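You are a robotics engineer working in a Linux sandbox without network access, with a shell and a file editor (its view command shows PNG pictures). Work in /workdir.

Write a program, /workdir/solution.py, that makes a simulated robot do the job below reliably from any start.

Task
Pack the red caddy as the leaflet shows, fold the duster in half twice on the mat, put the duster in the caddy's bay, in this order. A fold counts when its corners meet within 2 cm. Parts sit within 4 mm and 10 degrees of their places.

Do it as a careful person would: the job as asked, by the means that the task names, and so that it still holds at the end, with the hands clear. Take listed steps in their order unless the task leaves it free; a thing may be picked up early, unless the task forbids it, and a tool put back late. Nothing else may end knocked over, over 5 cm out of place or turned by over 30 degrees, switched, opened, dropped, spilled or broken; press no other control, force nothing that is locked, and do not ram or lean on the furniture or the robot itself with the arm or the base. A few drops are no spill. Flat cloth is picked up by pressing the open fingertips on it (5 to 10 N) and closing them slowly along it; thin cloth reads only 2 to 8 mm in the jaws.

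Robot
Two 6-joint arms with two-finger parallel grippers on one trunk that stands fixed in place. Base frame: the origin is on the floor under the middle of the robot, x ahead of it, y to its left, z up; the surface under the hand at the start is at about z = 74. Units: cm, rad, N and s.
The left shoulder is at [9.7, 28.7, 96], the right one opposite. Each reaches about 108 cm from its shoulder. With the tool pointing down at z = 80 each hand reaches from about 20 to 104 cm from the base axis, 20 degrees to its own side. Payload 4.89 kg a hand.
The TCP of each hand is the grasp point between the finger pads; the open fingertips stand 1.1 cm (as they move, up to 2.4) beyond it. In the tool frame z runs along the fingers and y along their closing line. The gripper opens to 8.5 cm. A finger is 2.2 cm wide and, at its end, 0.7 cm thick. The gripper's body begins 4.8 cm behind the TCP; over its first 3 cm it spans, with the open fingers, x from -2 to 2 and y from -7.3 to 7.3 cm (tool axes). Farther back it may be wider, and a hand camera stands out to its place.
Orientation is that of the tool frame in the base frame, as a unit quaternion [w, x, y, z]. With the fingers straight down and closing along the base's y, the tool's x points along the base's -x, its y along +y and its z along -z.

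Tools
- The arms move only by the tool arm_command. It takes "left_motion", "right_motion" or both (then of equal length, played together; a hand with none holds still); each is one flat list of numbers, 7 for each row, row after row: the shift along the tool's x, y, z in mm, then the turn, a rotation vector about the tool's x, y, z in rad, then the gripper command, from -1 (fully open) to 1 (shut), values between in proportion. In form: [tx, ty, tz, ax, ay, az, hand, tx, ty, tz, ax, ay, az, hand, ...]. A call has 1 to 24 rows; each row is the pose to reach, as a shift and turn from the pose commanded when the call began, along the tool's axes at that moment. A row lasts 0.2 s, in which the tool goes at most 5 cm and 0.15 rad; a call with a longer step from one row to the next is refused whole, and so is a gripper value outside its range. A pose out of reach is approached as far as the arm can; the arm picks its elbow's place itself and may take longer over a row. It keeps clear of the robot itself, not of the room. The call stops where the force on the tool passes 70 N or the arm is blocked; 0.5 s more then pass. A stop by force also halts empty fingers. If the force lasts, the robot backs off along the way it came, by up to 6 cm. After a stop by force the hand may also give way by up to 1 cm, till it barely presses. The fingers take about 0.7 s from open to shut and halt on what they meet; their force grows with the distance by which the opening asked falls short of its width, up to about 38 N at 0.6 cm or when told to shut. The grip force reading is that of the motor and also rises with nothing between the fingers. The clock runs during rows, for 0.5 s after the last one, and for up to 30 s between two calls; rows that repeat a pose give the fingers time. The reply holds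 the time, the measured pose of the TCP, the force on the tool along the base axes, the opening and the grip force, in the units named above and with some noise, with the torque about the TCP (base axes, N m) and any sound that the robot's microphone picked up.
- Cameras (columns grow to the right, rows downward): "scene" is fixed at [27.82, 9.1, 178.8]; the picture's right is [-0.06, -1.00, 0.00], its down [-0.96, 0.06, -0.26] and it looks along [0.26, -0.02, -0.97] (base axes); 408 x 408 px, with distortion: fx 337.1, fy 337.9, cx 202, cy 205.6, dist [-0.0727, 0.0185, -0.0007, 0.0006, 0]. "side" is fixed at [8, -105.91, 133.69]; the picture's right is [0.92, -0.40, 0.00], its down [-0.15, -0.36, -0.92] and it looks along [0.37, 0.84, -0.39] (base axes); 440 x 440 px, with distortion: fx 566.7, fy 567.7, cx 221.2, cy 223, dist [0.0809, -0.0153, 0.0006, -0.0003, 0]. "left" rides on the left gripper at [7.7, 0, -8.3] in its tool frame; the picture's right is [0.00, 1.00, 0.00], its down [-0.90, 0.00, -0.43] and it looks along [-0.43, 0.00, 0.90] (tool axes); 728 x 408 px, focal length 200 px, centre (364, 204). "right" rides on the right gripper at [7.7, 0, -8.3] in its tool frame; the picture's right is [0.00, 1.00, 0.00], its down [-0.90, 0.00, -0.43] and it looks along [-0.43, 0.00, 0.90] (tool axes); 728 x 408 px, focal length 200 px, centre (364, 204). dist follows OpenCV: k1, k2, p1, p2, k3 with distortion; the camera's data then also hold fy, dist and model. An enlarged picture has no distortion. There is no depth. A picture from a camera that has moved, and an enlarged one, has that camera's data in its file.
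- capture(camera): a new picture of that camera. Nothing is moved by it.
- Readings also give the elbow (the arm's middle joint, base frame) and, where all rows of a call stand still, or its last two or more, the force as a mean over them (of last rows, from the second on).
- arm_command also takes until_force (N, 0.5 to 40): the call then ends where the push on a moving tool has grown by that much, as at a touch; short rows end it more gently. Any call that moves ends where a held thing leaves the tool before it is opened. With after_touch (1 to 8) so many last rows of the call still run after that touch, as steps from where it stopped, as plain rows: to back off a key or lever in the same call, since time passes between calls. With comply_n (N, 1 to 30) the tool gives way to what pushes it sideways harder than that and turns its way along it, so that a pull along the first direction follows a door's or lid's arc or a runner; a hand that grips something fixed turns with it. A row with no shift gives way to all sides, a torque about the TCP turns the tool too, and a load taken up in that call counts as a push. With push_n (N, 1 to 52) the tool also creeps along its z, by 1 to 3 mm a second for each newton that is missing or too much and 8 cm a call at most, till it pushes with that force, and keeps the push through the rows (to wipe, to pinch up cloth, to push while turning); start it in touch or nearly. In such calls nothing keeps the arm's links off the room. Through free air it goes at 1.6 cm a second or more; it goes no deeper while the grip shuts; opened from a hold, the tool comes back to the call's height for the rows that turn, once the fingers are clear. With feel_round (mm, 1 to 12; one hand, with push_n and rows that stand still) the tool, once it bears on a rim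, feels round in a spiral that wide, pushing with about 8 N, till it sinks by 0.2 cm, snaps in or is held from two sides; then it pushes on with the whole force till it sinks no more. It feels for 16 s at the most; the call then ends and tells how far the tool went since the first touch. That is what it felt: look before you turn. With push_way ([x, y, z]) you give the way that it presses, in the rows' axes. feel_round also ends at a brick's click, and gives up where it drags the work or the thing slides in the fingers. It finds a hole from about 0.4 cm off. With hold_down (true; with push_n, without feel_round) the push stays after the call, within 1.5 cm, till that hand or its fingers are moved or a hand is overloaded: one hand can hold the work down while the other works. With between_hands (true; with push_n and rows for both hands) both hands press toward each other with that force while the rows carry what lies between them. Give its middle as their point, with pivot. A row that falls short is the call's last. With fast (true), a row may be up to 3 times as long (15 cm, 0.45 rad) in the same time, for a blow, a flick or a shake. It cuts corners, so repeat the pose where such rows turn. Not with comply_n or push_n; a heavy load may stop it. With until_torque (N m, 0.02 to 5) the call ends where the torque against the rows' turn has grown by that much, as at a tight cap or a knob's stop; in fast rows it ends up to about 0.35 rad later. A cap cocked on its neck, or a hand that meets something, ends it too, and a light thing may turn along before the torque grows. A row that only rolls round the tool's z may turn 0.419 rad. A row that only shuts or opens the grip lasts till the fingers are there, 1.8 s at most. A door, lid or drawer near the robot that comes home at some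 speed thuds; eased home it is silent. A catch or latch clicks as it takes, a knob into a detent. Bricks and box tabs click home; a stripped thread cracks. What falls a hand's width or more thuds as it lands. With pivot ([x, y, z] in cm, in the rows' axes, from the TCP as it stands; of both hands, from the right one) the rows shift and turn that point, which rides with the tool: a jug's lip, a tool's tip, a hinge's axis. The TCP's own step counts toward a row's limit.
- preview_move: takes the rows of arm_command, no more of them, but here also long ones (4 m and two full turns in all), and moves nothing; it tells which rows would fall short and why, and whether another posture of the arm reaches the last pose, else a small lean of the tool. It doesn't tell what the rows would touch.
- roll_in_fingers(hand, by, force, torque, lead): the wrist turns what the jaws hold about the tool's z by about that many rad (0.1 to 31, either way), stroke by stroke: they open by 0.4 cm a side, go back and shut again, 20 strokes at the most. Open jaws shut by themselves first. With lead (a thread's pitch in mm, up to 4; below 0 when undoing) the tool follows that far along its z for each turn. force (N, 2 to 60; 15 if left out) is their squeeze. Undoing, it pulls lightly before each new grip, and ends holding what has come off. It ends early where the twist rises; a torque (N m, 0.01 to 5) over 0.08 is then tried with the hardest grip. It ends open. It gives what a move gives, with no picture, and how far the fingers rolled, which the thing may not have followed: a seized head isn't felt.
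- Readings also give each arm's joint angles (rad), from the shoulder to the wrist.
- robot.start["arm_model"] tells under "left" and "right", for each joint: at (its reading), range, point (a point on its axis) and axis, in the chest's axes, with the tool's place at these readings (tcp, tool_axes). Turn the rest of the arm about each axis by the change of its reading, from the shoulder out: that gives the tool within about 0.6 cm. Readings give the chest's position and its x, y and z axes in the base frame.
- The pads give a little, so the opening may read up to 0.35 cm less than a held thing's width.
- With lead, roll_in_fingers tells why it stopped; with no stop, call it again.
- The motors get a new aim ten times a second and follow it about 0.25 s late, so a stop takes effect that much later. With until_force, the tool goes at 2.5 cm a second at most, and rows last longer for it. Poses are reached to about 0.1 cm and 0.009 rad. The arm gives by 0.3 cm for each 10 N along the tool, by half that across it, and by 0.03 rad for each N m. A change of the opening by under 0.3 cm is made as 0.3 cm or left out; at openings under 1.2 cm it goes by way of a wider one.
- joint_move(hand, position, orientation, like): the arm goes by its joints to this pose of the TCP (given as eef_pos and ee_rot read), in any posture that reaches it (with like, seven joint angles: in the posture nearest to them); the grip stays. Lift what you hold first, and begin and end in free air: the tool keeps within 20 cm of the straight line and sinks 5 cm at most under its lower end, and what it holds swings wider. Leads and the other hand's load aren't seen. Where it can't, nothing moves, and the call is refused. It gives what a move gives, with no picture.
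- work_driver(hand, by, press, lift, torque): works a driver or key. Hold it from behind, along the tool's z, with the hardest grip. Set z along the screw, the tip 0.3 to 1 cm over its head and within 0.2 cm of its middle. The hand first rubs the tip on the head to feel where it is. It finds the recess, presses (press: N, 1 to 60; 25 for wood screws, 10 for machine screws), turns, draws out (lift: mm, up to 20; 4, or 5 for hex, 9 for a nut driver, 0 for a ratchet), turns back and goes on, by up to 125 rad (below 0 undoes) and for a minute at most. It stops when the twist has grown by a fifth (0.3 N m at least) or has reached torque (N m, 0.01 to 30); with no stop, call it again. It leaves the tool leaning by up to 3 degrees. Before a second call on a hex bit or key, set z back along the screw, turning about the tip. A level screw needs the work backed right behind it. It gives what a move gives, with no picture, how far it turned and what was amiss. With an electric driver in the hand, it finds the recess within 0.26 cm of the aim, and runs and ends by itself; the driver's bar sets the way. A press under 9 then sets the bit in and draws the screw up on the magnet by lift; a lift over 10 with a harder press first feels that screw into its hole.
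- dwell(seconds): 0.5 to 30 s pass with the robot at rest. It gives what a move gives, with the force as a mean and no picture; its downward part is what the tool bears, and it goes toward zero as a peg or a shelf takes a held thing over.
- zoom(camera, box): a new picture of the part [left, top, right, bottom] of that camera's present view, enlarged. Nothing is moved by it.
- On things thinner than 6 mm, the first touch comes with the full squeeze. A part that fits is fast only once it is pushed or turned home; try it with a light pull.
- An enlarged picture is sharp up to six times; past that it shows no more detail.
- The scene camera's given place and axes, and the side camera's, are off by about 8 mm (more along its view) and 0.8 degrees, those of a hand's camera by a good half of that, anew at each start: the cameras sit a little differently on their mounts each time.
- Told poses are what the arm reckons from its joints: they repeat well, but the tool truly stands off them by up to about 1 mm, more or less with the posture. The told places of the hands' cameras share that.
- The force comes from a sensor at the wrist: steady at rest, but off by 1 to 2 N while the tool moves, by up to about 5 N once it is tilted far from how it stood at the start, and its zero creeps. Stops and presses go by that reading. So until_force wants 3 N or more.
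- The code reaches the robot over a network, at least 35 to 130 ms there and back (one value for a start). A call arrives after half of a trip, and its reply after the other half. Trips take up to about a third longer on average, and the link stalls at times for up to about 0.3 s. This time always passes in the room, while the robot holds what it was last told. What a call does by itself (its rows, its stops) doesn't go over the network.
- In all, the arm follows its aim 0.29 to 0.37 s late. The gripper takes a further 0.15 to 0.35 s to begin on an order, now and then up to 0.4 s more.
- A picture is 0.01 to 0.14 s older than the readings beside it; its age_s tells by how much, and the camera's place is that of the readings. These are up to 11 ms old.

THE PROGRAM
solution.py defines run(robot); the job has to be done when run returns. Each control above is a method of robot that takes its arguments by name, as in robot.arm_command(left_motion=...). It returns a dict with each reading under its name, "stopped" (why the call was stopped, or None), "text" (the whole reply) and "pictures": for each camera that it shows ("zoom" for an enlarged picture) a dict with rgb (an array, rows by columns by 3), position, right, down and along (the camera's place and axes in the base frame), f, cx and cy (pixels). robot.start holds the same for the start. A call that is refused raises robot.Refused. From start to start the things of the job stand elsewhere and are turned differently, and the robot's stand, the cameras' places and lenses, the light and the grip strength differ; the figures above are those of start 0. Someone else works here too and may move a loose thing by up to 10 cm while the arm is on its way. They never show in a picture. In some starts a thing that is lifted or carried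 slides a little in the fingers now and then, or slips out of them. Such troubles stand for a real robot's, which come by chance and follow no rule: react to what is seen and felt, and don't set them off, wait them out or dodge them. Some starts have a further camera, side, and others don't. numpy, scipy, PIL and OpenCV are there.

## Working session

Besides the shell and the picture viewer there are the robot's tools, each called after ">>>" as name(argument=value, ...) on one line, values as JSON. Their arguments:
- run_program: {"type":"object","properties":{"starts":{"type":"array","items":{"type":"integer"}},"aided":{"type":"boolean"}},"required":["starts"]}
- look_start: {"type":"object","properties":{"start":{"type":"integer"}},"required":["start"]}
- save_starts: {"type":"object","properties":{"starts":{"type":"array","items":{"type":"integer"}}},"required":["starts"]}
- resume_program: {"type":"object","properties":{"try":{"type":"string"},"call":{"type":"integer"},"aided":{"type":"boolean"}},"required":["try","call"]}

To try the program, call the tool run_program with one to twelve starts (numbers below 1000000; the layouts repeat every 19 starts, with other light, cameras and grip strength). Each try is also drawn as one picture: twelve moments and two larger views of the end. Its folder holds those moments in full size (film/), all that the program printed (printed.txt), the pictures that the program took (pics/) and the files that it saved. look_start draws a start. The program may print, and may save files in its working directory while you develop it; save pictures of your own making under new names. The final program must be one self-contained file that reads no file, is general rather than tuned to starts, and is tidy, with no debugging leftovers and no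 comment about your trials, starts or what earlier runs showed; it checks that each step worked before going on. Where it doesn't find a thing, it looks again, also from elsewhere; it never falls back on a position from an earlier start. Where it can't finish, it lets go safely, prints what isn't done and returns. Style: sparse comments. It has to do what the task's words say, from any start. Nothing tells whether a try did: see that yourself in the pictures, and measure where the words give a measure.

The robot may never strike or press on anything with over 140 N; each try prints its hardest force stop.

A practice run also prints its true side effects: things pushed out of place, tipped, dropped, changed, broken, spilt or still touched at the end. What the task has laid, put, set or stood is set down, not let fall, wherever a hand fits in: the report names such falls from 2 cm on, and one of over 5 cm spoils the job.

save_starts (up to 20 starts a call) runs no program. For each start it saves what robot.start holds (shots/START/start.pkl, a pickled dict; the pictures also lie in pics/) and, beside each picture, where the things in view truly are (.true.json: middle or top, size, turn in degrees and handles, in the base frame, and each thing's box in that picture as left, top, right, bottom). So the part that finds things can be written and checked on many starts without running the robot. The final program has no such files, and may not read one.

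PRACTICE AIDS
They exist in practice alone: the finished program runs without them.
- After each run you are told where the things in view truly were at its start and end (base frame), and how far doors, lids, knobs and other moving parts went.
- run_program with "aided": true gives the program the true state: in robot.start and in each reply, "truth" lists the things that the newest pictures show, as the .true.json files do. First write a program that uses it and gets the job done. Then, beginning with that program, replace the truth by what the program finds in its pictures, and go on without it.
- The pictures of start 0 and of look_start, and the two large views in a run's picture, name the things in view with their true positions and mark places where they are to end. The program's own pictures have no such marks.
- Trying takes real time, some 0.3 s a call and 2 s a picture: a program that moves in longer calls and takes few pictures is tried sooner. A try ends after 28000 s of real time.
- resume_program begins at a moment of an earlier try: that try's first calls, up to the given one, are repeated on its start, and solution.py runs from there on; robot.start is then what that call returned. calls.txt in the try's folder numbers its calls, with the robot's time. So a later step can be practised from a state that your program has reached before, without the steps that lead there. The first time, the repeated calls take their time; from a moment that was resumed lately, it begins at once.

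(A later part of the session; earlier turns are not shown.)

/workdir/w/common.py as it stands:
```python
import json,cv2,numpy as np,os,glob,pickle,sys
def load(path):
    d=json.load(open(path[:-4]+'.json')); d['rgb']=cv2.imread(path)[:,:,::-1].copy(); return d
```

```bash
cd /workdir; cat src/cloth.py src/explib.py src/explib2.py src/exp8.py
```

```text
DUSTER_SIDE = 27.0


def yellow(rgb):
    hsv = cv2.cvtColor(cv2.GaussianBlur(rgb, (0, 0), 0.8), cv2.COLOR_RGB2HSV)
    return ((hsv[..., 0] > 16) & (hsv[..., 0] < 38) & (hsv[..., 1] > 70)).astype(np.uint8)


class Outline:
    """The duster's silhouette, counter-clockwise in even steps."""
    STEP = 0.25

    def __init__(self, points):
        area = cv2.contourArea(points.astype(np.float32), oriented=True)
        points = gaussian_filter1d(points if area > 0 else points[::-1], 1.0, axis=0, mode='wrap')
        closed = np.vstack([points, points[:1]])
        run = np.r_[0, np.linalg.norm(np.diff(closed, axis=0), axis=1).cumsum()]
        steps = np.arange(0, run[-1], self.STEP)
        self.points = np.stack([np.interp(steps, run, closed[:, i]) for i in (0, 1)], 1)
        moments = cv2.moments(self.points.astype(np.float32))
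        self.area, self.centre = abs(area), np.array([moments['m10'], moments['m01']]) / moments['m00']

    def point(self, k, onward=0.0):
        return self.points[(k + np.round(np.divide(onward, self.STEP)).astype(int)) % len(self.points)]

    def corner(self, k, span=4.0):
        """Inner angle and inward bisector at point k."""
        ahead, behind = self.point(k, span) - self.point(k, 0.5), self.point(k, -span) - self.point(k, -0.5)
        first = np.arctan2(ahead[..., 1], ahead[..., 0])
        angle = (np.arctan2(behind[..., 1], behind[..., 0]) - first) % (2 * np.pi)
        return angle, first + angle / 2

    def tips(self, bluntest=2.6):
        index = np.arange(len(self.points))
        bulge = np.linalg.norm(self.points - (self.point(index, 2.0) + self.point(index, -2.0)) / 2, axis=1)
        bulge[self.corner(index, 2.0)[0] > np.pi] = 0
        peaks = index[(bulge == maximum_filter1d(bulge, 21, mode='wrap')) & (bulge > 0)]
        return [k for k in peaks if self.corner(k)[0] < bluntest]

    def straight(self, k, way, tolerance=0.8):
        """How far the outline runs straight on from point k."""
        for length in np.arange(3, 45, 0.5):
            run = self.point(k, way * np.arange(1, length, 0.5)) - self.point(k, way * 1.0)
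            chord = unit(run[-1])
            if np.abs(run @ [-chord[1], chord[0]]).max() > tolerance:
                break
        return length - 1


class Spot:
    """A tip of the duster, with the bearing from it into the cloth."""

    def __init__(self, point, inward, ways=None):
        self.point, self.inward, self.ways = np.array(point, float), float(inward), ways


# Ways to pinch a tip: turn of the closing line from the tip's bisector, opening, and how far inside.
ALONG, ACROSS, WIDE = (0.0, 3.2, 1.1), (np.pi / 2, 3.4, 1.1), (0.0, 5.5, 2.2)
INSIDE, RIDGE = (0.0, 5.0, 4.2), (np.pi / 2, 5.5, 1.3)


class Duster:
    def __init__(self, job):
        self.job, self.rig = job, job.rig
        self.arms = self.rig.left, self.rig.right

    def park(self):
        legs = {}
        for arm in self.arms:
            spot = place(self.job.mat, [-8, arm.side * 36, 99])
            legs[arm] = [dict(pos=at(arm.pos, max(arm.pos[2], 90))), dict(pos=spot, rot=tool_down(0))]
        self.rig.together(legs)

    def outline(self, view, height=0.7):
        blobs = cv2.findContours(yellow(view.rgb), cv2.RETR_EXTERNAL, cv2.CHAIN_APPROX_NONE)[0]
        return Outline(view.on_level(max(blobs, key=cv2.contourArea)[:, 0], TABLE + height)[:, :2])

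    def look(self):
        self.park()
        return self.outline(self.job.scene.close_up(place(self.job.mat, block((0, 0), (22, 22), TABLE, TABLE))))

    def tip(self, arm):
        return arm.pos + arm.rot[:, 2] * tip_length(0)

    def pinch_rot(self, arm, point, closing, away=None, swing=0.0):
        """Tool axes that close along this bearing, with the camera toward `away` if the wrist allows."""
        def cost(rot):
            roll = arm.roll(at(point, 77), rot)
            toward = 0 if away is None else rot[:2, 0] @ unit(away)
            return 10 * max(0, abs(roll) - 2.7, abs(roll - swing) - 2.6) + 0.2 * abs(roll) - toward
        return min((tool_down(closing + side * np.pi / 2) for side in (1, -1)), key=cost)

    def pinch(self, arm, spot, away=None, swing=0.0, lean=0.0, lift=2.5):
        for angle, width, inset in spot.ways or (ALONG, ACROSS, WIDE):
            point = spot.point + inset * heading(spot.inward)[:2]
            rot = self.pinch_rot(arm, point, spot.inward + angle, away, swing)
            if lean:
                rot = turn(np.cross(UP, at(unit(away), 0)) * lean) @ rot
            level = TABLE + MAT_TOP * (outside(local(self.job.mat, point), MAT_SIZE) < 1)
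            base = at(point, level + 1.1 * abs(rot[2, 0])) - rot[:, 2] * tip_length(width)
            near = norm(self.tip(arm)[:2] - point) < 4
            arm.follow(dict(pos=base + UP * (3.5 if near else 9), rot=rot, width=width), dict(pos=base + 1.4 * UP, step=3))
            arm.move(base - 0.7 * UP, step=0.3, until_force=3)
            zt = arm.pos[2] - base[2]  #DBG
            pressed = arm.pos - 0.3 * UP
            arm.follow(dict(pos=pressed), dict(pos=pressed - rot[:, 2] * (tip_length(0) - tip_length(width)), width=0, count=2))
            f = arm.read('contact_force')[2]  #DBG
            arm.move(arm.pos + lift * UP, step=1.3)
            log(f'   pinch {arm.name} way {angle:.1f} {width} {inset} zt {zt:.2f} F {f:.0f} w {arm.opening} {self.job.rel(arm)} t {self.rig.reply["clock"]}')  #DBG
            if arm.opening > 0.125:
                return True
        return False

    def release(self, arms, width=3.0):
        self.rig.together({arm: [dict(width=width), dict(pos=arm.pos + 6 * UP, step=2)] for arm in arms})

    def pinch_two(self, spots):
        mat = self.job.mat

        def cost(order):
            facing = bearing(order[0].point - order[1].point) - np.pi / 2
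            poses = [(at(s.point, 77), tool_down(facing - arm.side * np.pi / 2)) for arm, s in zip(self.arms, order)]
            return (abs(wrap(facing - mat[2])) + 0.2 * max(0, 4 - self.rig.clearance(*poses))
                    + sum(max(0, 1 - arm.slack(*pose)) for arm, pose in zip(self.arms, poses)))

        order = min((spots, spots[::-1]), key=cost)
        apart = order[0].point - order[1].point
        swing = wrap(mat[2] - bearing(apart) + np.pi / 2)
        first, second = sorted(self.arms, key=lambda arm: spots.index(order[self.arms.index(arm)]))
        if not self.pinch(first, spots[0], away=first.side * apart, swing=swing):
            return None
        upright = {first: first.rot}
        lean = np.clip((26 - norm(apart)) / 20, 0, 0.75)
        if lean > 0.05:
            rot = turn(np.cross(UP, at(first.side * unit(apart), 0)) * lean) @ first.rot
            first.move(self.tip(first) - rot[:, 2] * tip_length(0), rot)
        if not self.pinch(second, spots[1], away=second.side * apart, swing=swing):
            first.move(first.pos - 1.8 * UP, step=1)
            return self.release([first])
        upright[second] = second.rot
        return upright

    def lay_by_two(self, spots, centre, length=DUSTER_SIDE, flip=False):
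        mat = self.job.mat
        upright = self.pinch_two(spots)
        if not upright:
            return
        left, right = (self.tip(arm)[:2] for arm in self.arms)
        middle, gap, facing = (left + right) / 2, norm(left - right), bearing(left - right) - np.pi / 2
        way = -1 if ((centre - middle) @ heading(facing)[:2] > 0) != flip else 1
        swing = wrap(mat[2] - facing)
        top = length + 2

        def stage(xy, height, gap, share=1.0, **pace):
            side = heading(facing + swing * share + np.pi / 2) * gap / 2
            return {arm: dict(**arm.leaning(at(xy, TABLE + MAT_TOP + height) + arm.side * side,
                                            turn(UP * swing * share) @ upright[arm]), **pace) for arm in self.arms}

        def go(stages, **options):
            return self.rig.together({arm: [s[arm] for s in stages] for arm in self.arms}, **options)

        def along(s):
            return place(mat, [way * s, 0])

        gap = max(gap, 21)
        lifted = middle + 0.7 * (centre - middle)
        stages = [stage(lifted, 0.7 * top, gap, 0, step=3), stage(lifted, top, gap, 0, step=3)]
        stages += [stage(lifted + (along(-17) - lifted) * t, top, gap, t) for t in np.linspace(0, 1, 2 + int(abs(swing) / 0.3))[1:]]
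        go(stages + stages[-1:] * 2)
        self.job.show('   hang')  #DBG
        go([stage(along(-17), top, 37, step=0.4)], until_force=3)
        gap = norm(self.tip(self.arms[0]) - self.tip(self.arms[1]))
        self.job.show(f'   taut {gap:.1f} {[a.read("contact_force").tolist() for a in self.arms]} {[a.opening for a in self.arms]}')  #DBG
        diagonal = gap > 30
        gap = 32 if diagonal else gap - 0.8
        go([stage(along(-17), top, gap)])
        go([stage(along(-17 + s), top + 2, gap, step=14) for s in (-4, -4, 6, 6, -4, -4, 6, 6, 0, 0, 0, 0, 0)], fast=True)
        self.job.show('   shaken')  #DBG
        go([stage(along(s), h, gap, step=step) for s, h, step in
            (((-12, 17, 3), (4, 5, 3), (9, 2.5, 2), (8.5, 0.7, 1)) if diagonal else
             ((-13, top - 5, 2.5), (8, 6, 3), (13.5, 2.5, 2), (13, 0.7, 1)))])
        self.release(self.arms)

    def lay_by_one(self, spot, centre):
        mat = self.job.mat
        arm = self.rig.left if local(mat, spot.point)[1] > -5 else self.rig.right
        spot.ways = WIDE, ACROSS
        if not self.pinch(arm, spot):
            return
        start, end = place(mat, [10, arm.side * 24]), place(mat, [-9, -arm.side * 13])
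        way, rot = unit(end - start), arm.rot
        legs = [dict(**arm.leaning(at(centre, 92), rot), step=3)]
        legs += [dict(**arm.leaning(at(xy, TABLE + MAT_TOP + h), rot), step=step, count=count) for xy, h, step, count in
                 ((start, 39, 4, 1), (start, 39, 4, 3), (start + 7 * way, 32, 2.5, 1), (end - 8 * way, 7, 3, 1), (end + way, 3, 2, 1), (end, 0.8, 1, 1))]
        arm.follow(*legs)
        self.release([arm])

    def lay_doubled(self, arms, goal, way, level, tilt=0.7, swing=0.0):
        """Lifts the held ridge until both halves hang, and draws them out flat behind it; the middle ends at goal."""
        tips = {arm: self.tip(arm)[:2] for arm in arms}
        middle, rots = np.mean(list(tips.values()), axis=0), {arm: arm.rot for arm in arms}
        over = np.cross(UP, at(way, 0))

        def stage(xy, height, share, tilted, step):
            spin = turn(UP * swing * share)
            return {arm: dict(**arm.leaning(at(xy, level + height) + spin @ at(tips[arm] - middle, 0),
                                            turn(over * tilted * tilt) @ spin @ rots[arm], 1.0), step=step) for arm in arms}

        stages = [stage(middle, 13.5, 0, 0, 1.5), stage(goal - 9 * way, 13.5, 1, 0, 2)]
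        self.rig.together({arm: [s[arm] for s in stages + stages[-1:] * 2] for arm in arms})
        self.job.show('   lifted')  #DBG
        stages = [stage(goal + s * way, h, 1, t, 1.5) for s, h, t in ((-6, 10, 0.2), (1, 4, 0.7), (5, 1.5, 1))]
        self.rig.together({arm: [s[arm] for s in stages] for arm in arms})
        self.job.show('   laid')  #DBG
        self.rig.together({arm: [dict(width=2.0), dict(pos=arm.pos - 4 * arm.rot[:, 2], step=1.5),
                                 dict(pos=arm.pos - 4 * arm.rot[:, 2] + 5 * UP)] for arm in arms})

    def halve(self, spots, way, lean=0.0):
        apart = spots[0].point - spots[1].point
        for arm, spot in zip(self.arms, spots):
            if not self.pinch(arm, spot, arm.side * apart, lean=lean, lift=0.8):
                self.release(self.arms)
                return False
        self.lay_doubled(self.arms, self.job.mat[:2], way, TABLE + MAT_TOP)
        return True

class X:
    def __init__(s,robot):
        s.robot=robot; s.rig=Rig(robot); s.L=s.rig.left; s.R=s.rig.right
        s.scene=Camera(s.rig,'scene'); s.side=Camera(s.rig,'side')
    def duster(s):
        for t in s.rig.reply['truth']:
            if t['name']=='duster': return t
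    def corners(s): return np.array(s.duster()['own_corners'])
    def show(s,tag,a=None):
        d=s.duster() or {}
        print(tag,'t',s.rig.reply['clock'],d.get('own_corners'),d.get('lies_open'),*([(s.rig.reply['stopped'] or '')[:15],a.read('eef_pos'),'F',a.read('contact_force'),'w',a.opening] if a else []))
    def pinch(s,a,xy,R,z0,w=4,push=6,high=6):
        a.follow(dict(pos=at(xy,z0+high+2.3),rot=R,width=w),dict(pos=at(xy,z0+3.5),step=2))
        a.move(at(xy,z0+1.5),step=0.4,until_force=3)
        s.show('touch',a)
        a.play(a.line(count=2)+a.line(width=0,count=10)+[(a.pos,a.rot,0)]*2,push_n=push)
        s.show('pinch',a)
    def top(s,c=(55.5,10),h=24):
        return s.scene.close_up(block(c,(h,h),74,76))
    def inward(s,v,p,r=3.5):
        hsv=cv2.cvtColor(v.rgb,cv2.COLOR_RGB2HSV); m=(hsv[...,0]>15)&(hsv[...,0]<35)&(hsv[...,1]>70)
        ys,xs=np.nonzero(m); W=v.on_level(np.c_[xs,ys],p[2])[:,:2]
        k=np.linalg.norm(W-p[:2],axis=1)<r
        return unit(W[k].mean(0)-p[:2])
    def yaw_for(s,a,p,closing):
        y=wrap(bearing(closing)-np.pi/2-a.radial(at(p,0))*0.3,np.pi)+a.radial(at(p,0))*0.3
        return y
    def park(s):
        s.rig.play({s.L:s.L.path(dict(pos=at(s.L.pos,max(s.L.pos[2],92))),dict(pos=[45,50,102],rot=tool_down(0))),s.R:s.R.path(dict(pos=at(s.R.pos,max(s.R.pos[2],92))),dict(pos=[45,-45,102],rot=tool_down(0)))})
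    def outline(s,v,z=74.8):
        hsv=cv2.cvtColor(v.rgb,cv2.COLOR_RGB2HSV); m=((hsv[...,0]>17)&(hsv[...,0]<35)&(hsv[...,1]>70)).astype(np.uint8)
        c=max(cv2.findContours(m,cv2.RETR_EXTERNAL,cv2.CHAIN_APPROX_NONE)[0],key=cv2.contourArea)[:,0]
        return v.on_level(c,z)[:,:2]
    def pinch2(s,spots,z0=74.5,w=3,push=6):
        s.rig.play({a:a.path(dict(pos=at(xy,z0+12),rot=R,width=w),dict(pos=at(xy,z0+3.6),step=2.5)) for a,(xy,R) in spots.items()})
        for a,(xy,R) in spots.items():
            a.move(at(xy,z0+1.5),step=0.4,until_force=3)
            a.play(a.line(count=1)+a.line(width=0,count=8)+[(a.pos,a.rot,0)]*1,push_n=push)
            s.show('pinch',a)
    def both(s,*legs):
        P={s.L:[],s.R:[]}
        for pl,rl,pr,rr,step in legs:
            n=1
            for _ in range(2):
                seg={a:a.line(p,r,step=step,count=n,start=P[a][-1] if P[a] else None) for a,p,r in ((s.L,pl,rl),(s.R,pr,rr))}
                n=max(map(len,seg.values()))
            for a in P: P[a]+=seg[a]
        return s.rig.play(P)
    def calib(s):
        s.mat=np.array([55.5,7.5,0])
        v=s.top((60,12),30); s.scene.fix=calibrate_on_mat([v.picture],s.mat); return View(v.picture,s.scene.fix)
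    def tcp(s,xy,z,R,w=0):
        side=np.clip(-R[2,0]/0.1,-1,1)*1.0
        return at(xy,z)-R[:,2]*tip_length(w)-R[:,0]*side
    def pinch3(s,spots,z0=74.5,w=2.5,push=6,quiet=False):
        s.rig.play({a:a.path(dict(pos=s.tcp(xy,z0+10,R),rot=R,width=w),dict(pos=s.tcp(xy,z0+1.2,R),step=2.5)) for a,(xy,R) in spots.items()})
        for a,(xy,R) in spots.items():
            a.move(s.tcp(xy,z0-0.6,R),step=0.4,until_force=3)
            a.play(a.line(count=1)+a.line(width=0,count=8)+[(a.pos,a.rot,0)]*1,push_n=push)
            if not quiet: s.show('pinch',a)
    def pair(s,psi,lean=0.2): return tool_down(psi-np.pi/2,lean),tool_down(psi+np.pi/2,lean)
    def carry(s,D,psi,*legs,lean=0.2):
        RL,RR=s.pair(psi,lean); h=heading(psi+np.pi/2)[:2]*D/2
        return s.both(*[(s.tcp(np.array(p[:2])+h,p[2],RL),RL,s.tcp(np.array(p[:2])-h,p[2],RR),RR,st) for p,st in legs])
    def lay2(s,P,Q,drop=30):
        if P[1]<Q[1]: P,Q=Q,P
        psi=bearing(P-Q)-np.pi/2; D=norm(P-Q); print('lay2',P,Q,D,psi)
        RL,RR=s.pair(psi)
        s.pinch3({s.L:(P,RL),s.R:(Q,RR)})
        m=(P+Q)/2
        s.carry(D,psi,(at(m,85),3))
        s.carry(D,0,([70,7.5,75+drop],3),([70,7.5,75+drop],3)); s.show('hang',s.R)
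        s.side.close_up(block((70,7.5),(15,15),76,110))
        s.carry(D,0,([66,7.5,70+drop],2),([46,7.5,80],2.5),([39,7.5,77.5],2.5),([40,7.5,75.5],1))
        s.rig.play({a:a.line(width=2.5,count=4) for a in (s.L,s.R)})
        s.park(); s.show('free')

    def tipat(s,p,R,w=0):
        return np.asarray(p,float)-R[:,2]*tip_length(w)+UP*1.1*abs(R[2,0])
    def pinch4(s,spots,w=3,z0=74.5,press=0.2,high=8):
        s.rig.play({a:a.path(dict(pos=s.tipat(at(xy,z0+high),R,w),rot=R,width=w),dict(pos=s.tipat(at(xy,z0+1.6),R,w),step=2.5)) for a,(xy,R) in spots.items()})
        for a,(xy,R) in spots.items():
            a.move(s.tipat(at(xy,z0-0.6),R,w),step=0.3,until_force=3)
        zt={a:round(a.pos[2]-s.tipat([0,0,0],R,w)[2],2) for a,(xy,R) in spots.items()}
        s.rig.play({a:a.path(dict(pos=a.pos-UP*press),dict(count=1),dict(width=0,count=6),dict(count=1)) for a in spots})
        print('pinch',[(a.name,zt[a],a.opening,a.read('contact_force')[2]) for a in spots],s.corners().tolist(),flush=True)
    def together(s,plan):
        arms=list(plan); P={a:[] for a in arms}
        for k in range(len(plan[arms[0]])):
            n=1
            for _ in range(2):
                seg={a:a.line(**{**plan[a][k],'count':max(n,plan[a][k].get('count',1))},start=P[a][-1] if P[a] else None) for a in arms}
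                n=max(map(len,seg.values()))
            for a in arms: P[a]+=seg[a]
        r=s.rig.play(P)
        if r: print('STOPPED',r)
    def rel(s,a):
        t=a.read('eef_pos')+a.rot[:,2]*2.4; c=s.corners(); d=c-t; k=np.linalg.norm(d,axis=1)<5
        print(a.name,'w',a.opening,'F',a.read('contact_force'),[(i,(a.rot.T@d[i]).round(1).tolist()) for i in range(4) if k[i]])

from itertools import product
from scipy.ndimage import gaussian_filter1d, maximum_filter1d
def log(*a):
    with open('log.txt','a') as f: print(*a,file=f)
class J(X):
    def __init__(s,robot):
        s.robot=robot; s.rig=Rig(robot); s.L=s.rig.left; s.R=s.rig.right
        s.scene=Camera(s.rig,'scene')
        t=s.truth()['mat']; s.mat=np.r_[t['top'][:2],np.radians(t['yaw']+90)]
    def show(s,tag):
        d=s.duster() or {}
        log(tag,'t',s.rig.reply['clock'],d.get('own_corners'),d.get('lies_open'))
    def rel(s,a):
        if not s.duster(): return ''
        t=a.read('eef_pos')+a.rot[:,2]*2.4; c=s.corners(); d=c-t; k=np.linalg.norm(d,axis=1)<5
        return [(i,(a.rot.T@d[i]).round(1).tolist()) for i in range(4) if k[i]]
    def truth(s): return {t['name']:t for t in s.rig.reply['truth']}
    def nearest(s,p):
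        c=s.corners(); d=np.linalg.norm(c[:,:2]-p,axis=1); return int(d.argmin()),round(float(d.min()),1),float(c[d.argmin(),2])
    def quickpack(s):
        a=s.R; c=s.truth()['breakdown caddy']; caddy=np.r_[c['centre'][:2],np.radians(c['yaw']+90)]
        for part in PARTS:
          for _ in range(3):
            t=s.truth()[part.name]; c=np.array(t['centre']); yaw=np.radians(t['yaw']+90)
            if norm(c[:2]-place(caddy,part.pocket))<4: break
            dy=0 if part.closing==1 else np.pi/2
            zg=74.5+part.grip_height+tip_length(part.width); R=tool_down(yaw+dy); R2=tool_down(caddy[2]+dy)
            g=place(caddy,part.pocket); up=zg+10.5
            a.follow(dict(pos=at(a.pos,max(a.pos[2],88))),dict(pos=at(c,88),rot=R,width=min(8.5,part.width+3)),dict(pos=at(c,zg),step=3),dict(count=1),dict(width=0),
                dict(pos=at(c,up)),dict(pos=at(g,up),rot=R2),dict(pos=at(g,zg+3)),dict(count=1),dict(pos=at(g,zg+1.1),step=1),dict(width=part.width+0.9),dict(pos=at(g,88)))

def flatten(x,d,areas):
    v=x.scene.close_up(place(x.mat,block((4,12),(24,34),74,76))); x.scene.fix=calibrate_on_mat([v.picture],x.mat)
    o=d.outline(View(v.picture,x.scene.fix))
    x.show('begin')
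    k=int(np.argmin(local(x.mat,o.points)[:,1]+0.0*local(x.mat,o.points)[:,0]))
    d.lay_by_one(Spot(o.point(k),bearing(o.centre-o.point(k))),o.centre)
    last=None
    for r in range(6):
        o=d.look(); x.show(f'round {r} area {o.area:.0f}'); areas.append(round(o.area))
        if o.area>690: return o
        if r==5: return None
        found={}; c=x.corners()
        for k in o.tips():
            i,dist,z=x.nearest(o.point(k)); ang,inw=o.corner(k,3.0)
            stacked=np.sort(np.linalg.norm(c[:,:2]-o.point(k),axis=1))[1]<2.5
            if dist<1.3: found[i]=(abs(np.degrees(ang)-90)/20+(z-74.6)+2*stacked,Spot(o.point(k),inw,(INSIDE,WIDE) if stacked else None),k)
        log('  exposed',{i:round(f[0],1) for i,f in found.items()})
        pairs=[(found[i][0]+found[j][0]+8*((i-j)%2==0)+2*({i,j}==last),i,j) for i in found for j in found if i<j and norm(found[i][1].point-found[j][1].point)>7]
        if pairs:
            _,i,j=min(pairs); last={i,j}; log('  pair',i,j); areas.append(f'{i}{j}')
            d.lay_by_two([found[i][1],found[j][1]],o.centre)
        else:
            if found:
                k=min(found.values(),key=lambda f:f[0])[2]; way=max((1,-1),key=lambda w:o.straight(k,w)); k+=way*int(min(o.straight(k,way),12)/o.STEP)
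            else: k=min(o.tips(3.0),key=lambda k:o.corner(k)[0])
            log('  single',o.point(k)); areas.append('s')
            d.lay_by_one(Spot(o.point(k),o.corner(k,2.5)[1]),o.centre)
def spread(x):
    c=x.corners(); D=np.linalg.norm(c[:,None]-c,axis=2); return np.sort(D[np.triu_indices(4,1)]).round(1).tolist()
def box(o,mat):
    (cx,cy),(w,h),a=cv2.minAreaRect(o.points.astype(np.float32)); a=np.radians(a)
    yaw=mat[2]+wrap(a-mat[2],np.pi/2); pose=np.array([cx,cy,yaw]); p=local(pose,o.points)
    return pose,p
def run(robot):
    x=J(robot); d=Duster(x); areas=[]; var=int(round(x.mat[0]/5+x.mat[1]/5))%2
    x.quickpack(); d.park()
    o=flatten(x,d,areas); print(areas,'var',var)
    if o is None: return
    cam=Camera(x.rig,'right',x.R)
    pose,p=box(o,x.mat); mid=np.abs(p[:,1])<2
    # fold 1: ridge along v
    side=np.abs(p[:,0])<9; u0=(np.median(p[side&(p[:,1]>0),1])+np.median(p[side&(p[:,1]<0),1]))/2
    far=Spot(place(pose,[p[mid,0].max(),u0]),pose[2]+np.pi,(RIDGE,RIDGE)); near=Spot(place(pose,[p[mid,0].min(),u0]),pose[2],(RIDGE,RIDGE))
    if not d.halve([far,near] if x.mat[1]>0 else [near,far],heading(pose[2]+np.pi/2)[:2]): return print('no fold 1')
    o=d.look(); x.show('fold1'); print('fold1',round(o.area),spread(x)[:2])
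    pose,p=box(o,x.mat); side=np.abs(p[:,1])<4; v0=(np.median(p[side&(p[:,0]>0),0])+np.median(p[side&(p[:,0]<0),0]))/2; mid=np.abs(p[:,0]-v0)<2
    way=-heading(pose[2])[:2]
    if var==0:
        l=Spot(place(pose,[v0,p[mid,1].max()]),pose[2]-np.pi/2,((np.pi/2,5.5,2.0),)*2); r=Spot(place(pose,[v0,p[mid,1].min()]),pose[2]+np.pi/2,((np.pi/2,5.5,2.0),)*2)
        if not d.halve([l,r],way,0.35): return print('no fold 2')
    else:
        if not d.pinch(x.R,Spot(place(pose,[v0,0]),pose[2],((0,6.5,0),)*2)): return print('no fold 2')
        d.lay_doubled([x.R],x.mat[:2],way,74.5)
    o=d.look(); x.show('fold2'); print('fold2',round(o.area),spread(x))
    pose,p=box(o,x.mat); mid=np.abs(p[:,1])<2
    if not d.pinch(x.R,Spot(place(pose,[p[mid,0].min(),0]),pose[2],((0,6.5,2.5),)*2)): return print('no carry')
    t=x.truth()["caddy's bay"]; yaw=np.radians(t['yaw']+90)
    d.lay_doubled([x.R],np.array(t['top'][:2]),-heading(yaw)[:2],74.3,0.5,wrap(yaw-pose[2]))
    d.park(); x.show('bay'); print('bay',spread(x))
    x.scene.close_up(block(t['top'],(14,14),74,76))
```

```bash
cd /workdir; ls runs/015_start14 runs/015_start14/pics | head -60; cat runs/015_start14/log.txt | cut -c1-260; cat shots/0/pics/*scene.true.json | head -150
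```

```text
runs/015_start14:
calls.txt
film
film.png
log.txt
pics
printed.txt
solution.py

runs/015_start14/pics:
000_left.json
000_left.png
000_right.json
000_right.png
000_scene.json
000_scene.png
000_side.json
000_side.png
030_zoom.json
030_zoom.png
042_zoom.json
042_zoom.png
068_zoom.json
068_zoom.png
093_zoom.json
093_zoom.png
108_zoom.json
108_zoom.png
124_zoom.json
124_zoom.png
135_zoom.json
135_zoom.png
begin t 89.1 [[74.4, 44.3, 74.8], [80.2, 41.4, 74.1], [80.6, 36.0, 75.6], [85.3, 52.6, 72.8]] 0.28
   pinch left way 0.0 5.5 2.2 zt 0.51 F 6 w 0.28 [] t 97.3
round 0 area 319 t 112.7 [[72.1, 20.1, 74.6], [64.2, 9.6, 74.6], [50.7, -9.8, 75.6], [59.8, 15.0, 74.9]] 0.43
  exposed {0: np.float64(0.0), 2: np.float64(3.7)}
  pair 0 2
   pinch left way 0.0 3.2 1.1 zt 0.18 F 5 w 0.0 [(0, [-0.1, 1.6, 2.3])] t 125.0
   pinch left way 1.6 3.4 1.1 zt 0.17 F 6 w 0.2 [(0, [1.9, -0.0, -0.9])] t 133.7
   pinch right way 0.0 3.2 1.1 zt 0.26 F 10 w 0.15 [(2, [-0.4, -0.0, -1.0])] t 143.4
   hang t 148.1 [[81.5, 25.3, 104.4], [82.0, 6.1, 85.7], [80.4, -11.0, 104.4], [81.2, 12.9, 93.1]] 0.19
   taut 37.0 [[-0.1, -1.8, -0.7], [0.2, 1.5, -0.3]] [0.2, 0.15] t 149.6 [[81.5, 26.5, 104.4], [82.2, 5.9, 87.4], [80.3, -12.3, 104.4], [80.8, 8.0, 88.8]] 0.16
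   shaken t 154.0 [[81.5, 24.1, 106.4], [78.8, 6.0, 87.2], [80.4, -9.8, 106.4], [77.5, 9.0, 87.8]] 0.17
round 1 area 322 t 165.7 [[54.6, 25.1, 74.6], [73.5, 6.7, 74.6], [53.8, -9.1, 75.7], [73.4, 9.0, 74.6]] 0.44
  exposed {3: np.float64(2.2), 0: np.float64(0.9), 2: np.float64(3.6), 1: np.float64(1.9)}
  pair 0 1
   pinch left way 0.0 3.2 1.1 zt 0.19 F 6 w 0.0 [(0, [-0.4, 1.0, 1.3])] t 174.2
   pinch left way 1.6 3.4 1.1 zt 0.17 F 6 w 0.24 [(0, [1.5, 0.0, -0.0])] t 187.5
   pinch right way 0.0 3.2 1.1 zt 0.28 F 6 w 0.24 [(1, [-0.7, 0.0, 0.1]), (3, [-2.8, -0.0, 2.3])] t 196.2
   hang t 200.5 [[48.3, 20.7, 103.4], [47.5, -4.7, 103.4], [48.1, -7.4, 80.5], [46.0, 19.3, 80.8]] 0.16
   taut 25.0 [[0.4, -2.8, -0.9], [0.0, 2.4, -0.6]] [0.24, 0.24] t 201.7 [[48.3, 20.7, 103.3], [47.5, -4.9, 103.4], [45.2, -7.2, 80.1], [47.3, 19.8, 80.9]] 0.16
   shaken t 205.9 [[48.2, 20.5, 105.3], [47.5, -4.4, 105.4], [49.5, -7.4, 82.5], [49.1, 19.8, 83.0]] 0.16
round 2 area 727 t 216.8 [[78.8, 19.6, 74.6], [77.9, -6.4, 74.6], [51.7, -7.2, 75.2], [53.9, 20.3, 74.6]] 0.95
   pinch left way 1.6 5.5 1.3 zt 0.19 F 8 w 0.28 [] t 225.3
   pinch right way 1.6 5.5 1.3 zt 0.22 F 5 w 0.24 [] t 233.6
   lifted t 237.3 [[77.7, -3.6, 75.6], [76.6, -3.3, 77.2], [50.3, -2.1, 75.5], [50.9, -1.5, 75.5]] 0.1
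   laid t 241.0 [[78.2, -0.7, 75.0], [77.4, 0.6, 74.9], [50.3, 0.0, 75.4], [50.8, 0.0, 74.9]] 0.49
fold1 t 246.6 [[78.2, -0.7, 75.0], [77.3, 0.7, 75.0], [50.3, 0.0, 75.4], [50.8, -0.1, 74.9]] 0.5
   pinch left way 1.6 5.5 2.0 zt 0.17 F 5 w 0.28 [] t 256.1
   pinch right way 1.6 5.5 2.0 zt 0.14 F 5 w 0.28 [] t 265.4
   lifted t 269.3 [[71.2, 4.6, 74.6], [76.0, 1.9, 79.5], [70.9, 2.3, 76.0], [70.9, 1.4, 76.2]] 0.12
   laid t 273.0 [[71.3, 4.6, 74.6], [68.6, 2.7, 75.1], [69.7, 2.1, 74.6], [71.3, 1.4, 74.6]] 0.25
fold2 t 279.2 [[71.3, 4.6, 74.6], [68.7, 2.7, 75.1], [69.7, 2.1, 74.6], [71.3, 1.4, 74.6]] 0.26
   pinch right way 0.0 6.5 2.5 zt 0.36 F 6 w 0.41 [] t 288.6
   lifted t 295.4 [[66.6, -28.0, 76.6], [68.3, -29.4, 82.7], [65.0, -29.5, 77.9], [66.2, -30.4, 76.6]] 0.09
   laid t 299.1 [[64.4, -28.4, 74.5], [58.2, -29.1, 75.2], [60.7, -29.1, 74.6], [64.3, -29.9, 74.5]] 0.24
bay t 305.3 [[64.4, -28.4, 74.5], [58.3, -29.2, 75.2], [60.8, -29.2, 74.6], [64.3, -29.9, 74.5]] 0.26
{"time_s": 0.0, "things": [{"name": "breakdown caddy", "centre": [56.3, -24.0, 75.3], "size": [20.0, 36.0, 2.6], "yaw": -90.0, "tilt": 0, "foot_top_z": [74.0, 76.6], "box": [256, 154, 331, 262]}, {"name": "chain lube can", "centre": [66.0, -3.5, 79.4], "size": [3.5, 3.5, 9.8], "yaw": -90.0, "tilt": 0, "foot_top_z": [74.5, 84.3], "box": [221, 166, 234, 186]}, {"name": "brake fluid bottle", "centre": [66.0, 18.5, 78.4], "size": [4.4, 2.8, 7.8], "yaw": -90.0, "tilt": 0, "foot_top_z": [74.5, 82.3], "box": [152, 173, 167, 189]}, {"name": "bulb carton", "centre": [66.0, 7.5, 77.3], "size": [3.6, 3.6, 5.6], "yaw": -90.0, "tilt": 0, "foot_top_z": [74.5, 80.1], "box": [188, 172, 199, 189]}, {"name": "patch tin", "centre": [55.5, 7.5, 75.7], "size": [5.0, 5.0, 2.4], "yaw": -90.0, "tilt": 0, "foot_top_z": [74.5,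 76.9], "box": [188, 205, 204, 221]}, {"name": "fuse carton", "centre": [45.5, -3.5, 75.6], "size": [2.6, 4.0, 2.2], "yaw": -90.0, "tilt": 0, "foot_top_z": [74.5, 76.7], "box": [227, 234, 238, 249]}, {"name": "tape roll", "centre": [55.5, 18.5, 75.4], "size": [4.2, 4.2, 1.9], "yaw": -90.0, "tilt": 0, "foot_top_z": [74.5, 76.4], "box": [155, 208, 168, 222]}, {"name": "spark plug carton", "centre": [55.5, -3.5, 75.6], "size": [8.0, 2.2, 2.2], "yaw": -90.0, "tilt": 0, "foot_top_z": [74.5, 76.7], "box": [217, 206, 243, 216]}, {"name": "box spanner", "centre": [45.5, 12.5, 75.5], "size": [7.6, 2.3, 2.0], "yaw": -90.0, "tilt": 0, "foot_top_z": [74.5, 76.5], "box": [169, 240, 194, 249]}, {"name": "duster", "centre": [71.2, 39.6, 75.9], "corners": [[63.1, 39.2, 74.6], [74.7, 31.2, 74.1], [80.1, 46.2, 76.3], [75.4, 49.8, 74.1]], "top_z": 79.0, "own_corners": [[62.3, 42.9, 74.5], [66.5, 39.5, 74.1], [67.9, 34.3, 75.4], [75.4, 49.8, 74.1]], "lies_open": 0.27, "box": [71, 148, 124, 200]}, {"name": "mat", "top": [55.5, 7.5, 74.5], "size": [36.0, 33.0], "yaw": -90.0}, {"name": "caddy's bay", "top": [47.7, -23.9, 74.3], "size": [19.2, 18.0], "yaw": -90.0}, {"name": "rubber mat", "centre": [55.5, 7.5, 74.2], "size": [36.0, 33.0, 0.5], "yaw": -90.0, "tilt": 0, "foot_top_z": [74.0, 74.5], "box": [140, 164, 256, 268]}, {"name": "leaflet", "centre": [85.9, 1.3, 87.3], "size": [42.0, 19.3, 26.5], "yaw": -90.0, "tilt": 0, "foot_top_z": [74.0, 100.5], "box": [135, 63, 284, 157]}]}
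```

View /workdir/start0/pics/000_scene.png

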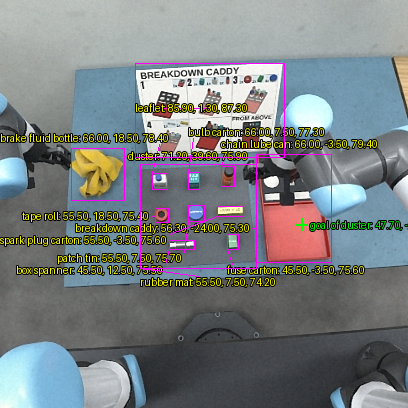

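```bash
cd /workdir; cat w/tile.py w/sheet.py w/lib.py; python w/tile.py w/a.png 3 1.3 runs/015_start14/pics/{042,068,093,108,124,135}_zoom.png; for s in 0 2 3 7 10 11 12; do echo == $s; grep -E "^(round|fold|bay|   lifted|   laid)" runs/015_start$s/log.txt | tail -10 | head -4 | cut -c1-170; done
```

```text
import sys,cv2,numpy as np
out=sys.argv[1]; cols=int(sys.argv[2]); scale=float(sys.argv[3]); fs=sys.argv[4:]
ims=[cv2.imread(f) for f in fs]
ims=[cv2.resize(i,None,fx=scale,fy=scale,interpolation=cv2.INTER_CUBIC if scale>1 else cv2.INTER_AREA) for i in ims]
H=max(i.shape[0] for i in ims);W=max(i.shape[1] for i in ims)
rows=(len(ims)+cols-1)//cols
c=np.zeros((rows*H,cols*W,3),np.uint8)
import os
for k,i in enumerate(ims):
    cv2.putText(i,os.path.basename(fs[k])[:-4],(3,14),0,0.45,(255,0,255),1)
    c[k//cols*H:k//cols*H+i.shape[0],k%cols*W:k%cols*W+i.shape[1]]=i
cv2.imwrite(out,c)
import sys,glob,cv2,numpy as np,os
run=sys.argv[1]; scale=float(sys.argv[2]); first=int(sys.argv[3]) if len(sys.argv)>3 else 0; n=int(sys.argv[4]) if len(sys.argv)>4 else 8
dirs=sorted(glob.glob(f'/workdir/runs/{run}_start*'),key=lambda d:int(d.split('start')[1]))
rows=[]
for d in dirs:
    ims=[]
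    for f in sorted(glob.glob(d+'/pics/*zoom.png')):
        i=cv2.imread(f)
        if i.shape[0]!=i.shape[1]: continue
        i=cv2.resize(i,(int(408*scale),)*2,interpolation=cv2.INTER_AREA); cv2.putText(i,d.split('start')[1]+':'+os.path.basename(f)[:3],(3,14),0,0.5,(255,0,255),1); ims.append(i)
    ims=ims[first:first+n] if first>=0 else ims[first:]
    if ims: rows.append(np.hstack(ims))
W=max(r.shape[1] for r in rows)
cv2.imwrite('/workdir/w/a.png',np.vstack([np.pad(r,((0,0),(0,W-r.shape[1]),(0,0))) for r in rows]))
for _f in ('motion','view','things'): exec(open(f'/workdir/src/{_f}.py').read())
exec(open('/workdir/w/common.py').read())
== 0
round 4 area 713 t 287.3 [[46.8, 25.6, 74.9], [45.5, -1.3, 75.5], [70.2, -4.5, 74.6], [69.3, 20.4, 74.6]] 0.93
   lifted t 308.3 [[41.2, 1.0, 75.6], [42.0, -1.9, 76.0], [68.3, -3.2, 75.5], [65.3, -2.8, 76.7]] 0.11
   laid t 312.0 [[41.2, 1.5, 75.1], [42.1, 2.0, 76.1], [68.7, -1.0, 75.0], [67.4, -0.8, 74.6]] 0.49
fold1 t 317.3 [[41.2, 1.5, 75.1], [42.1, 1.9, 76.1], [68.6, -1.0, 75.0], [67.4, -0.8, 74.6]] 0.5
== 2
round 2 area 719 t 193.8 [[65.2, 9.8, 76.0], [39.1, 5.8, 74.8], [42.9, -20.9, 74.7], [66.6, -15.2, 74.6]] 0.93
   lifted t 215.1 [[65.0, -9.8, 75.7], [38.8, -12.0, 77.1], [39.3, -14.8, 77.2], [64.5, -10.1, 78.8]] 0.13
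   laid t 218.8 [[64.7, -7.7, 74.8], [38.5, -9.6, 74.6], [38.6, -10.2, 75.9], [63.8, -4.9, 74.9]] 0.46
fold1 t 224.5 [[64.7, -7.7, 74.8], [38.5, -9.6, 74.6], [38.6, -10.2, 75.9], [63.8, -4.9, 74.9]] 0.47
== 3
round 2 area 753 t 203.5 [[85.0, 11.9, 75.8], [59.3, 9.9, 76.0], [58.6, -15.9, 74.6], [85.1, -14.4, 74.6]] 0.97
   lifted t 224.7 [[83.0, -9.3, 74.7], [57.2, -9.2, 78.1], [58.8, -8.7, 75.0], [84.6, -11.6, 77.6]] 0.12
   laid t 228.4 [[83.0, -9.5, 74.6], [56.6, -7.9, 74.6], [58.3, -9.5, 74.6], [84.2, -7.7, 74.7]] 0.49
fold1 t 234.2 [[83.0, -9.5, 74.6], [56.6, -7.9, 74.6], [58.3, -9.5, 74.6], [84.2, -7.7, 74.7]] 0.5
== 7
round 4 area 760 t 277.9 [[48.3, 16.8, 74.6], [74.6, 15.7, 74.6], [75.3, -10.5, 75.6], [48.3, -9.8, 74.6]] 0.99
   lifted t 298.4 [[47.3, -8.2, 75.7], [73.7, -6.7, 77.2], [74.1, -7.4, 76.0], [47.9, -7.8, 76.3]] 0.11
   laid t 302.9 [[47.2, -4.9, 74.6], [73.3, -2.4, 74.8], [74.4, -4.3, 74.9], [47.2, -4.5, 74.8]] 0.5
fold1 t 309.5 [[47.2, -4.9, 74.6], [73.3, -2.4, 74.9], [74.4, -4.3, 74.9], [47.2, -4.5, 74.8]] 0.5
== 10
round 3 area 734 t 281.5 [[54.6, -7.4, 75.5], [80.0, -10.4, 76.3], [83.0, 15.6, 75.3], [57.3, 19.5, 75.2]] 0.94
   lifted t 303.0 [[50.1, -5.2, 77.3], [76.9, -5.5, 74.6], [78.4, -6.1, 77.5], [51.9, -2.8, 77.3]] 0.13
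   laid t 306.7 [[50.3, -1.8, 75.1], [77.0, -5.7, 74.8], [79.1, -4.0, 75.0], [51.7, -2.3, 74.6]] 0.48
fold1 t 312.1 [[50.4, -1.8, 75.2], [77.0, -5.7, 74.9], [79.1, -3.9, 75.1], [51.7, -2.2, 74.6]] 0.49
== 11
round 2 area 743 t 224.5 [[49.7, 24.4, 75.2], [48.5, -2.7, 76.1], [74.8, -3.2, 75.5], [73.4, 19.3, 74.6]] 0.96
   lifted t 246.8 [[44.9, 0.0, 76.9], [45.1, -2.5, 77.4], [71.3, -2.5, 75.1], [70.8, -2.9, 77.5]] 0.11
   laid t 250.6 [[45.1, 2.4, 74.6], [45.1, 2.9, 76.4], [71.5, -1.1, 74.6], [71.8, 1.4, 75.1]] 0.49
fold1 t 256.1 [[45.1, 2.4, 74.6], [45.2, 2.9, 76.4], [71.4, -1.1, 74.7], [71.7, 1.4, 75.1]] 0.5
== 12
round 2 area 695 t 231.4 [[75.4, 14.4, 75.0], [49.7, 11.2, 76.0], [52.4, -15.5, 74.9], [77.0, -9.9, 74.6]] 0.9
   lifted t 255.1 [[74.5, -2.2, 74.7], [48.6, -7.0, 76.4], [48.3, -9.7, 76.8], [74.4, -4.8, 77.3]] 0.15
   laid t 258.8 [[73.2, -0.3, 74.6], [47.5, -5.7, 74.6], [47.6, -5.0, 76.7], [73.6, -0.9, 77.0]] 0.42
fold1 t 267.8 [[73.2, -0.3, 74.6], [47.5, -5.7, 74.6], [47.7, -5.1, 76.6], [73.6, -0.9, 77.0]] 0.43
```

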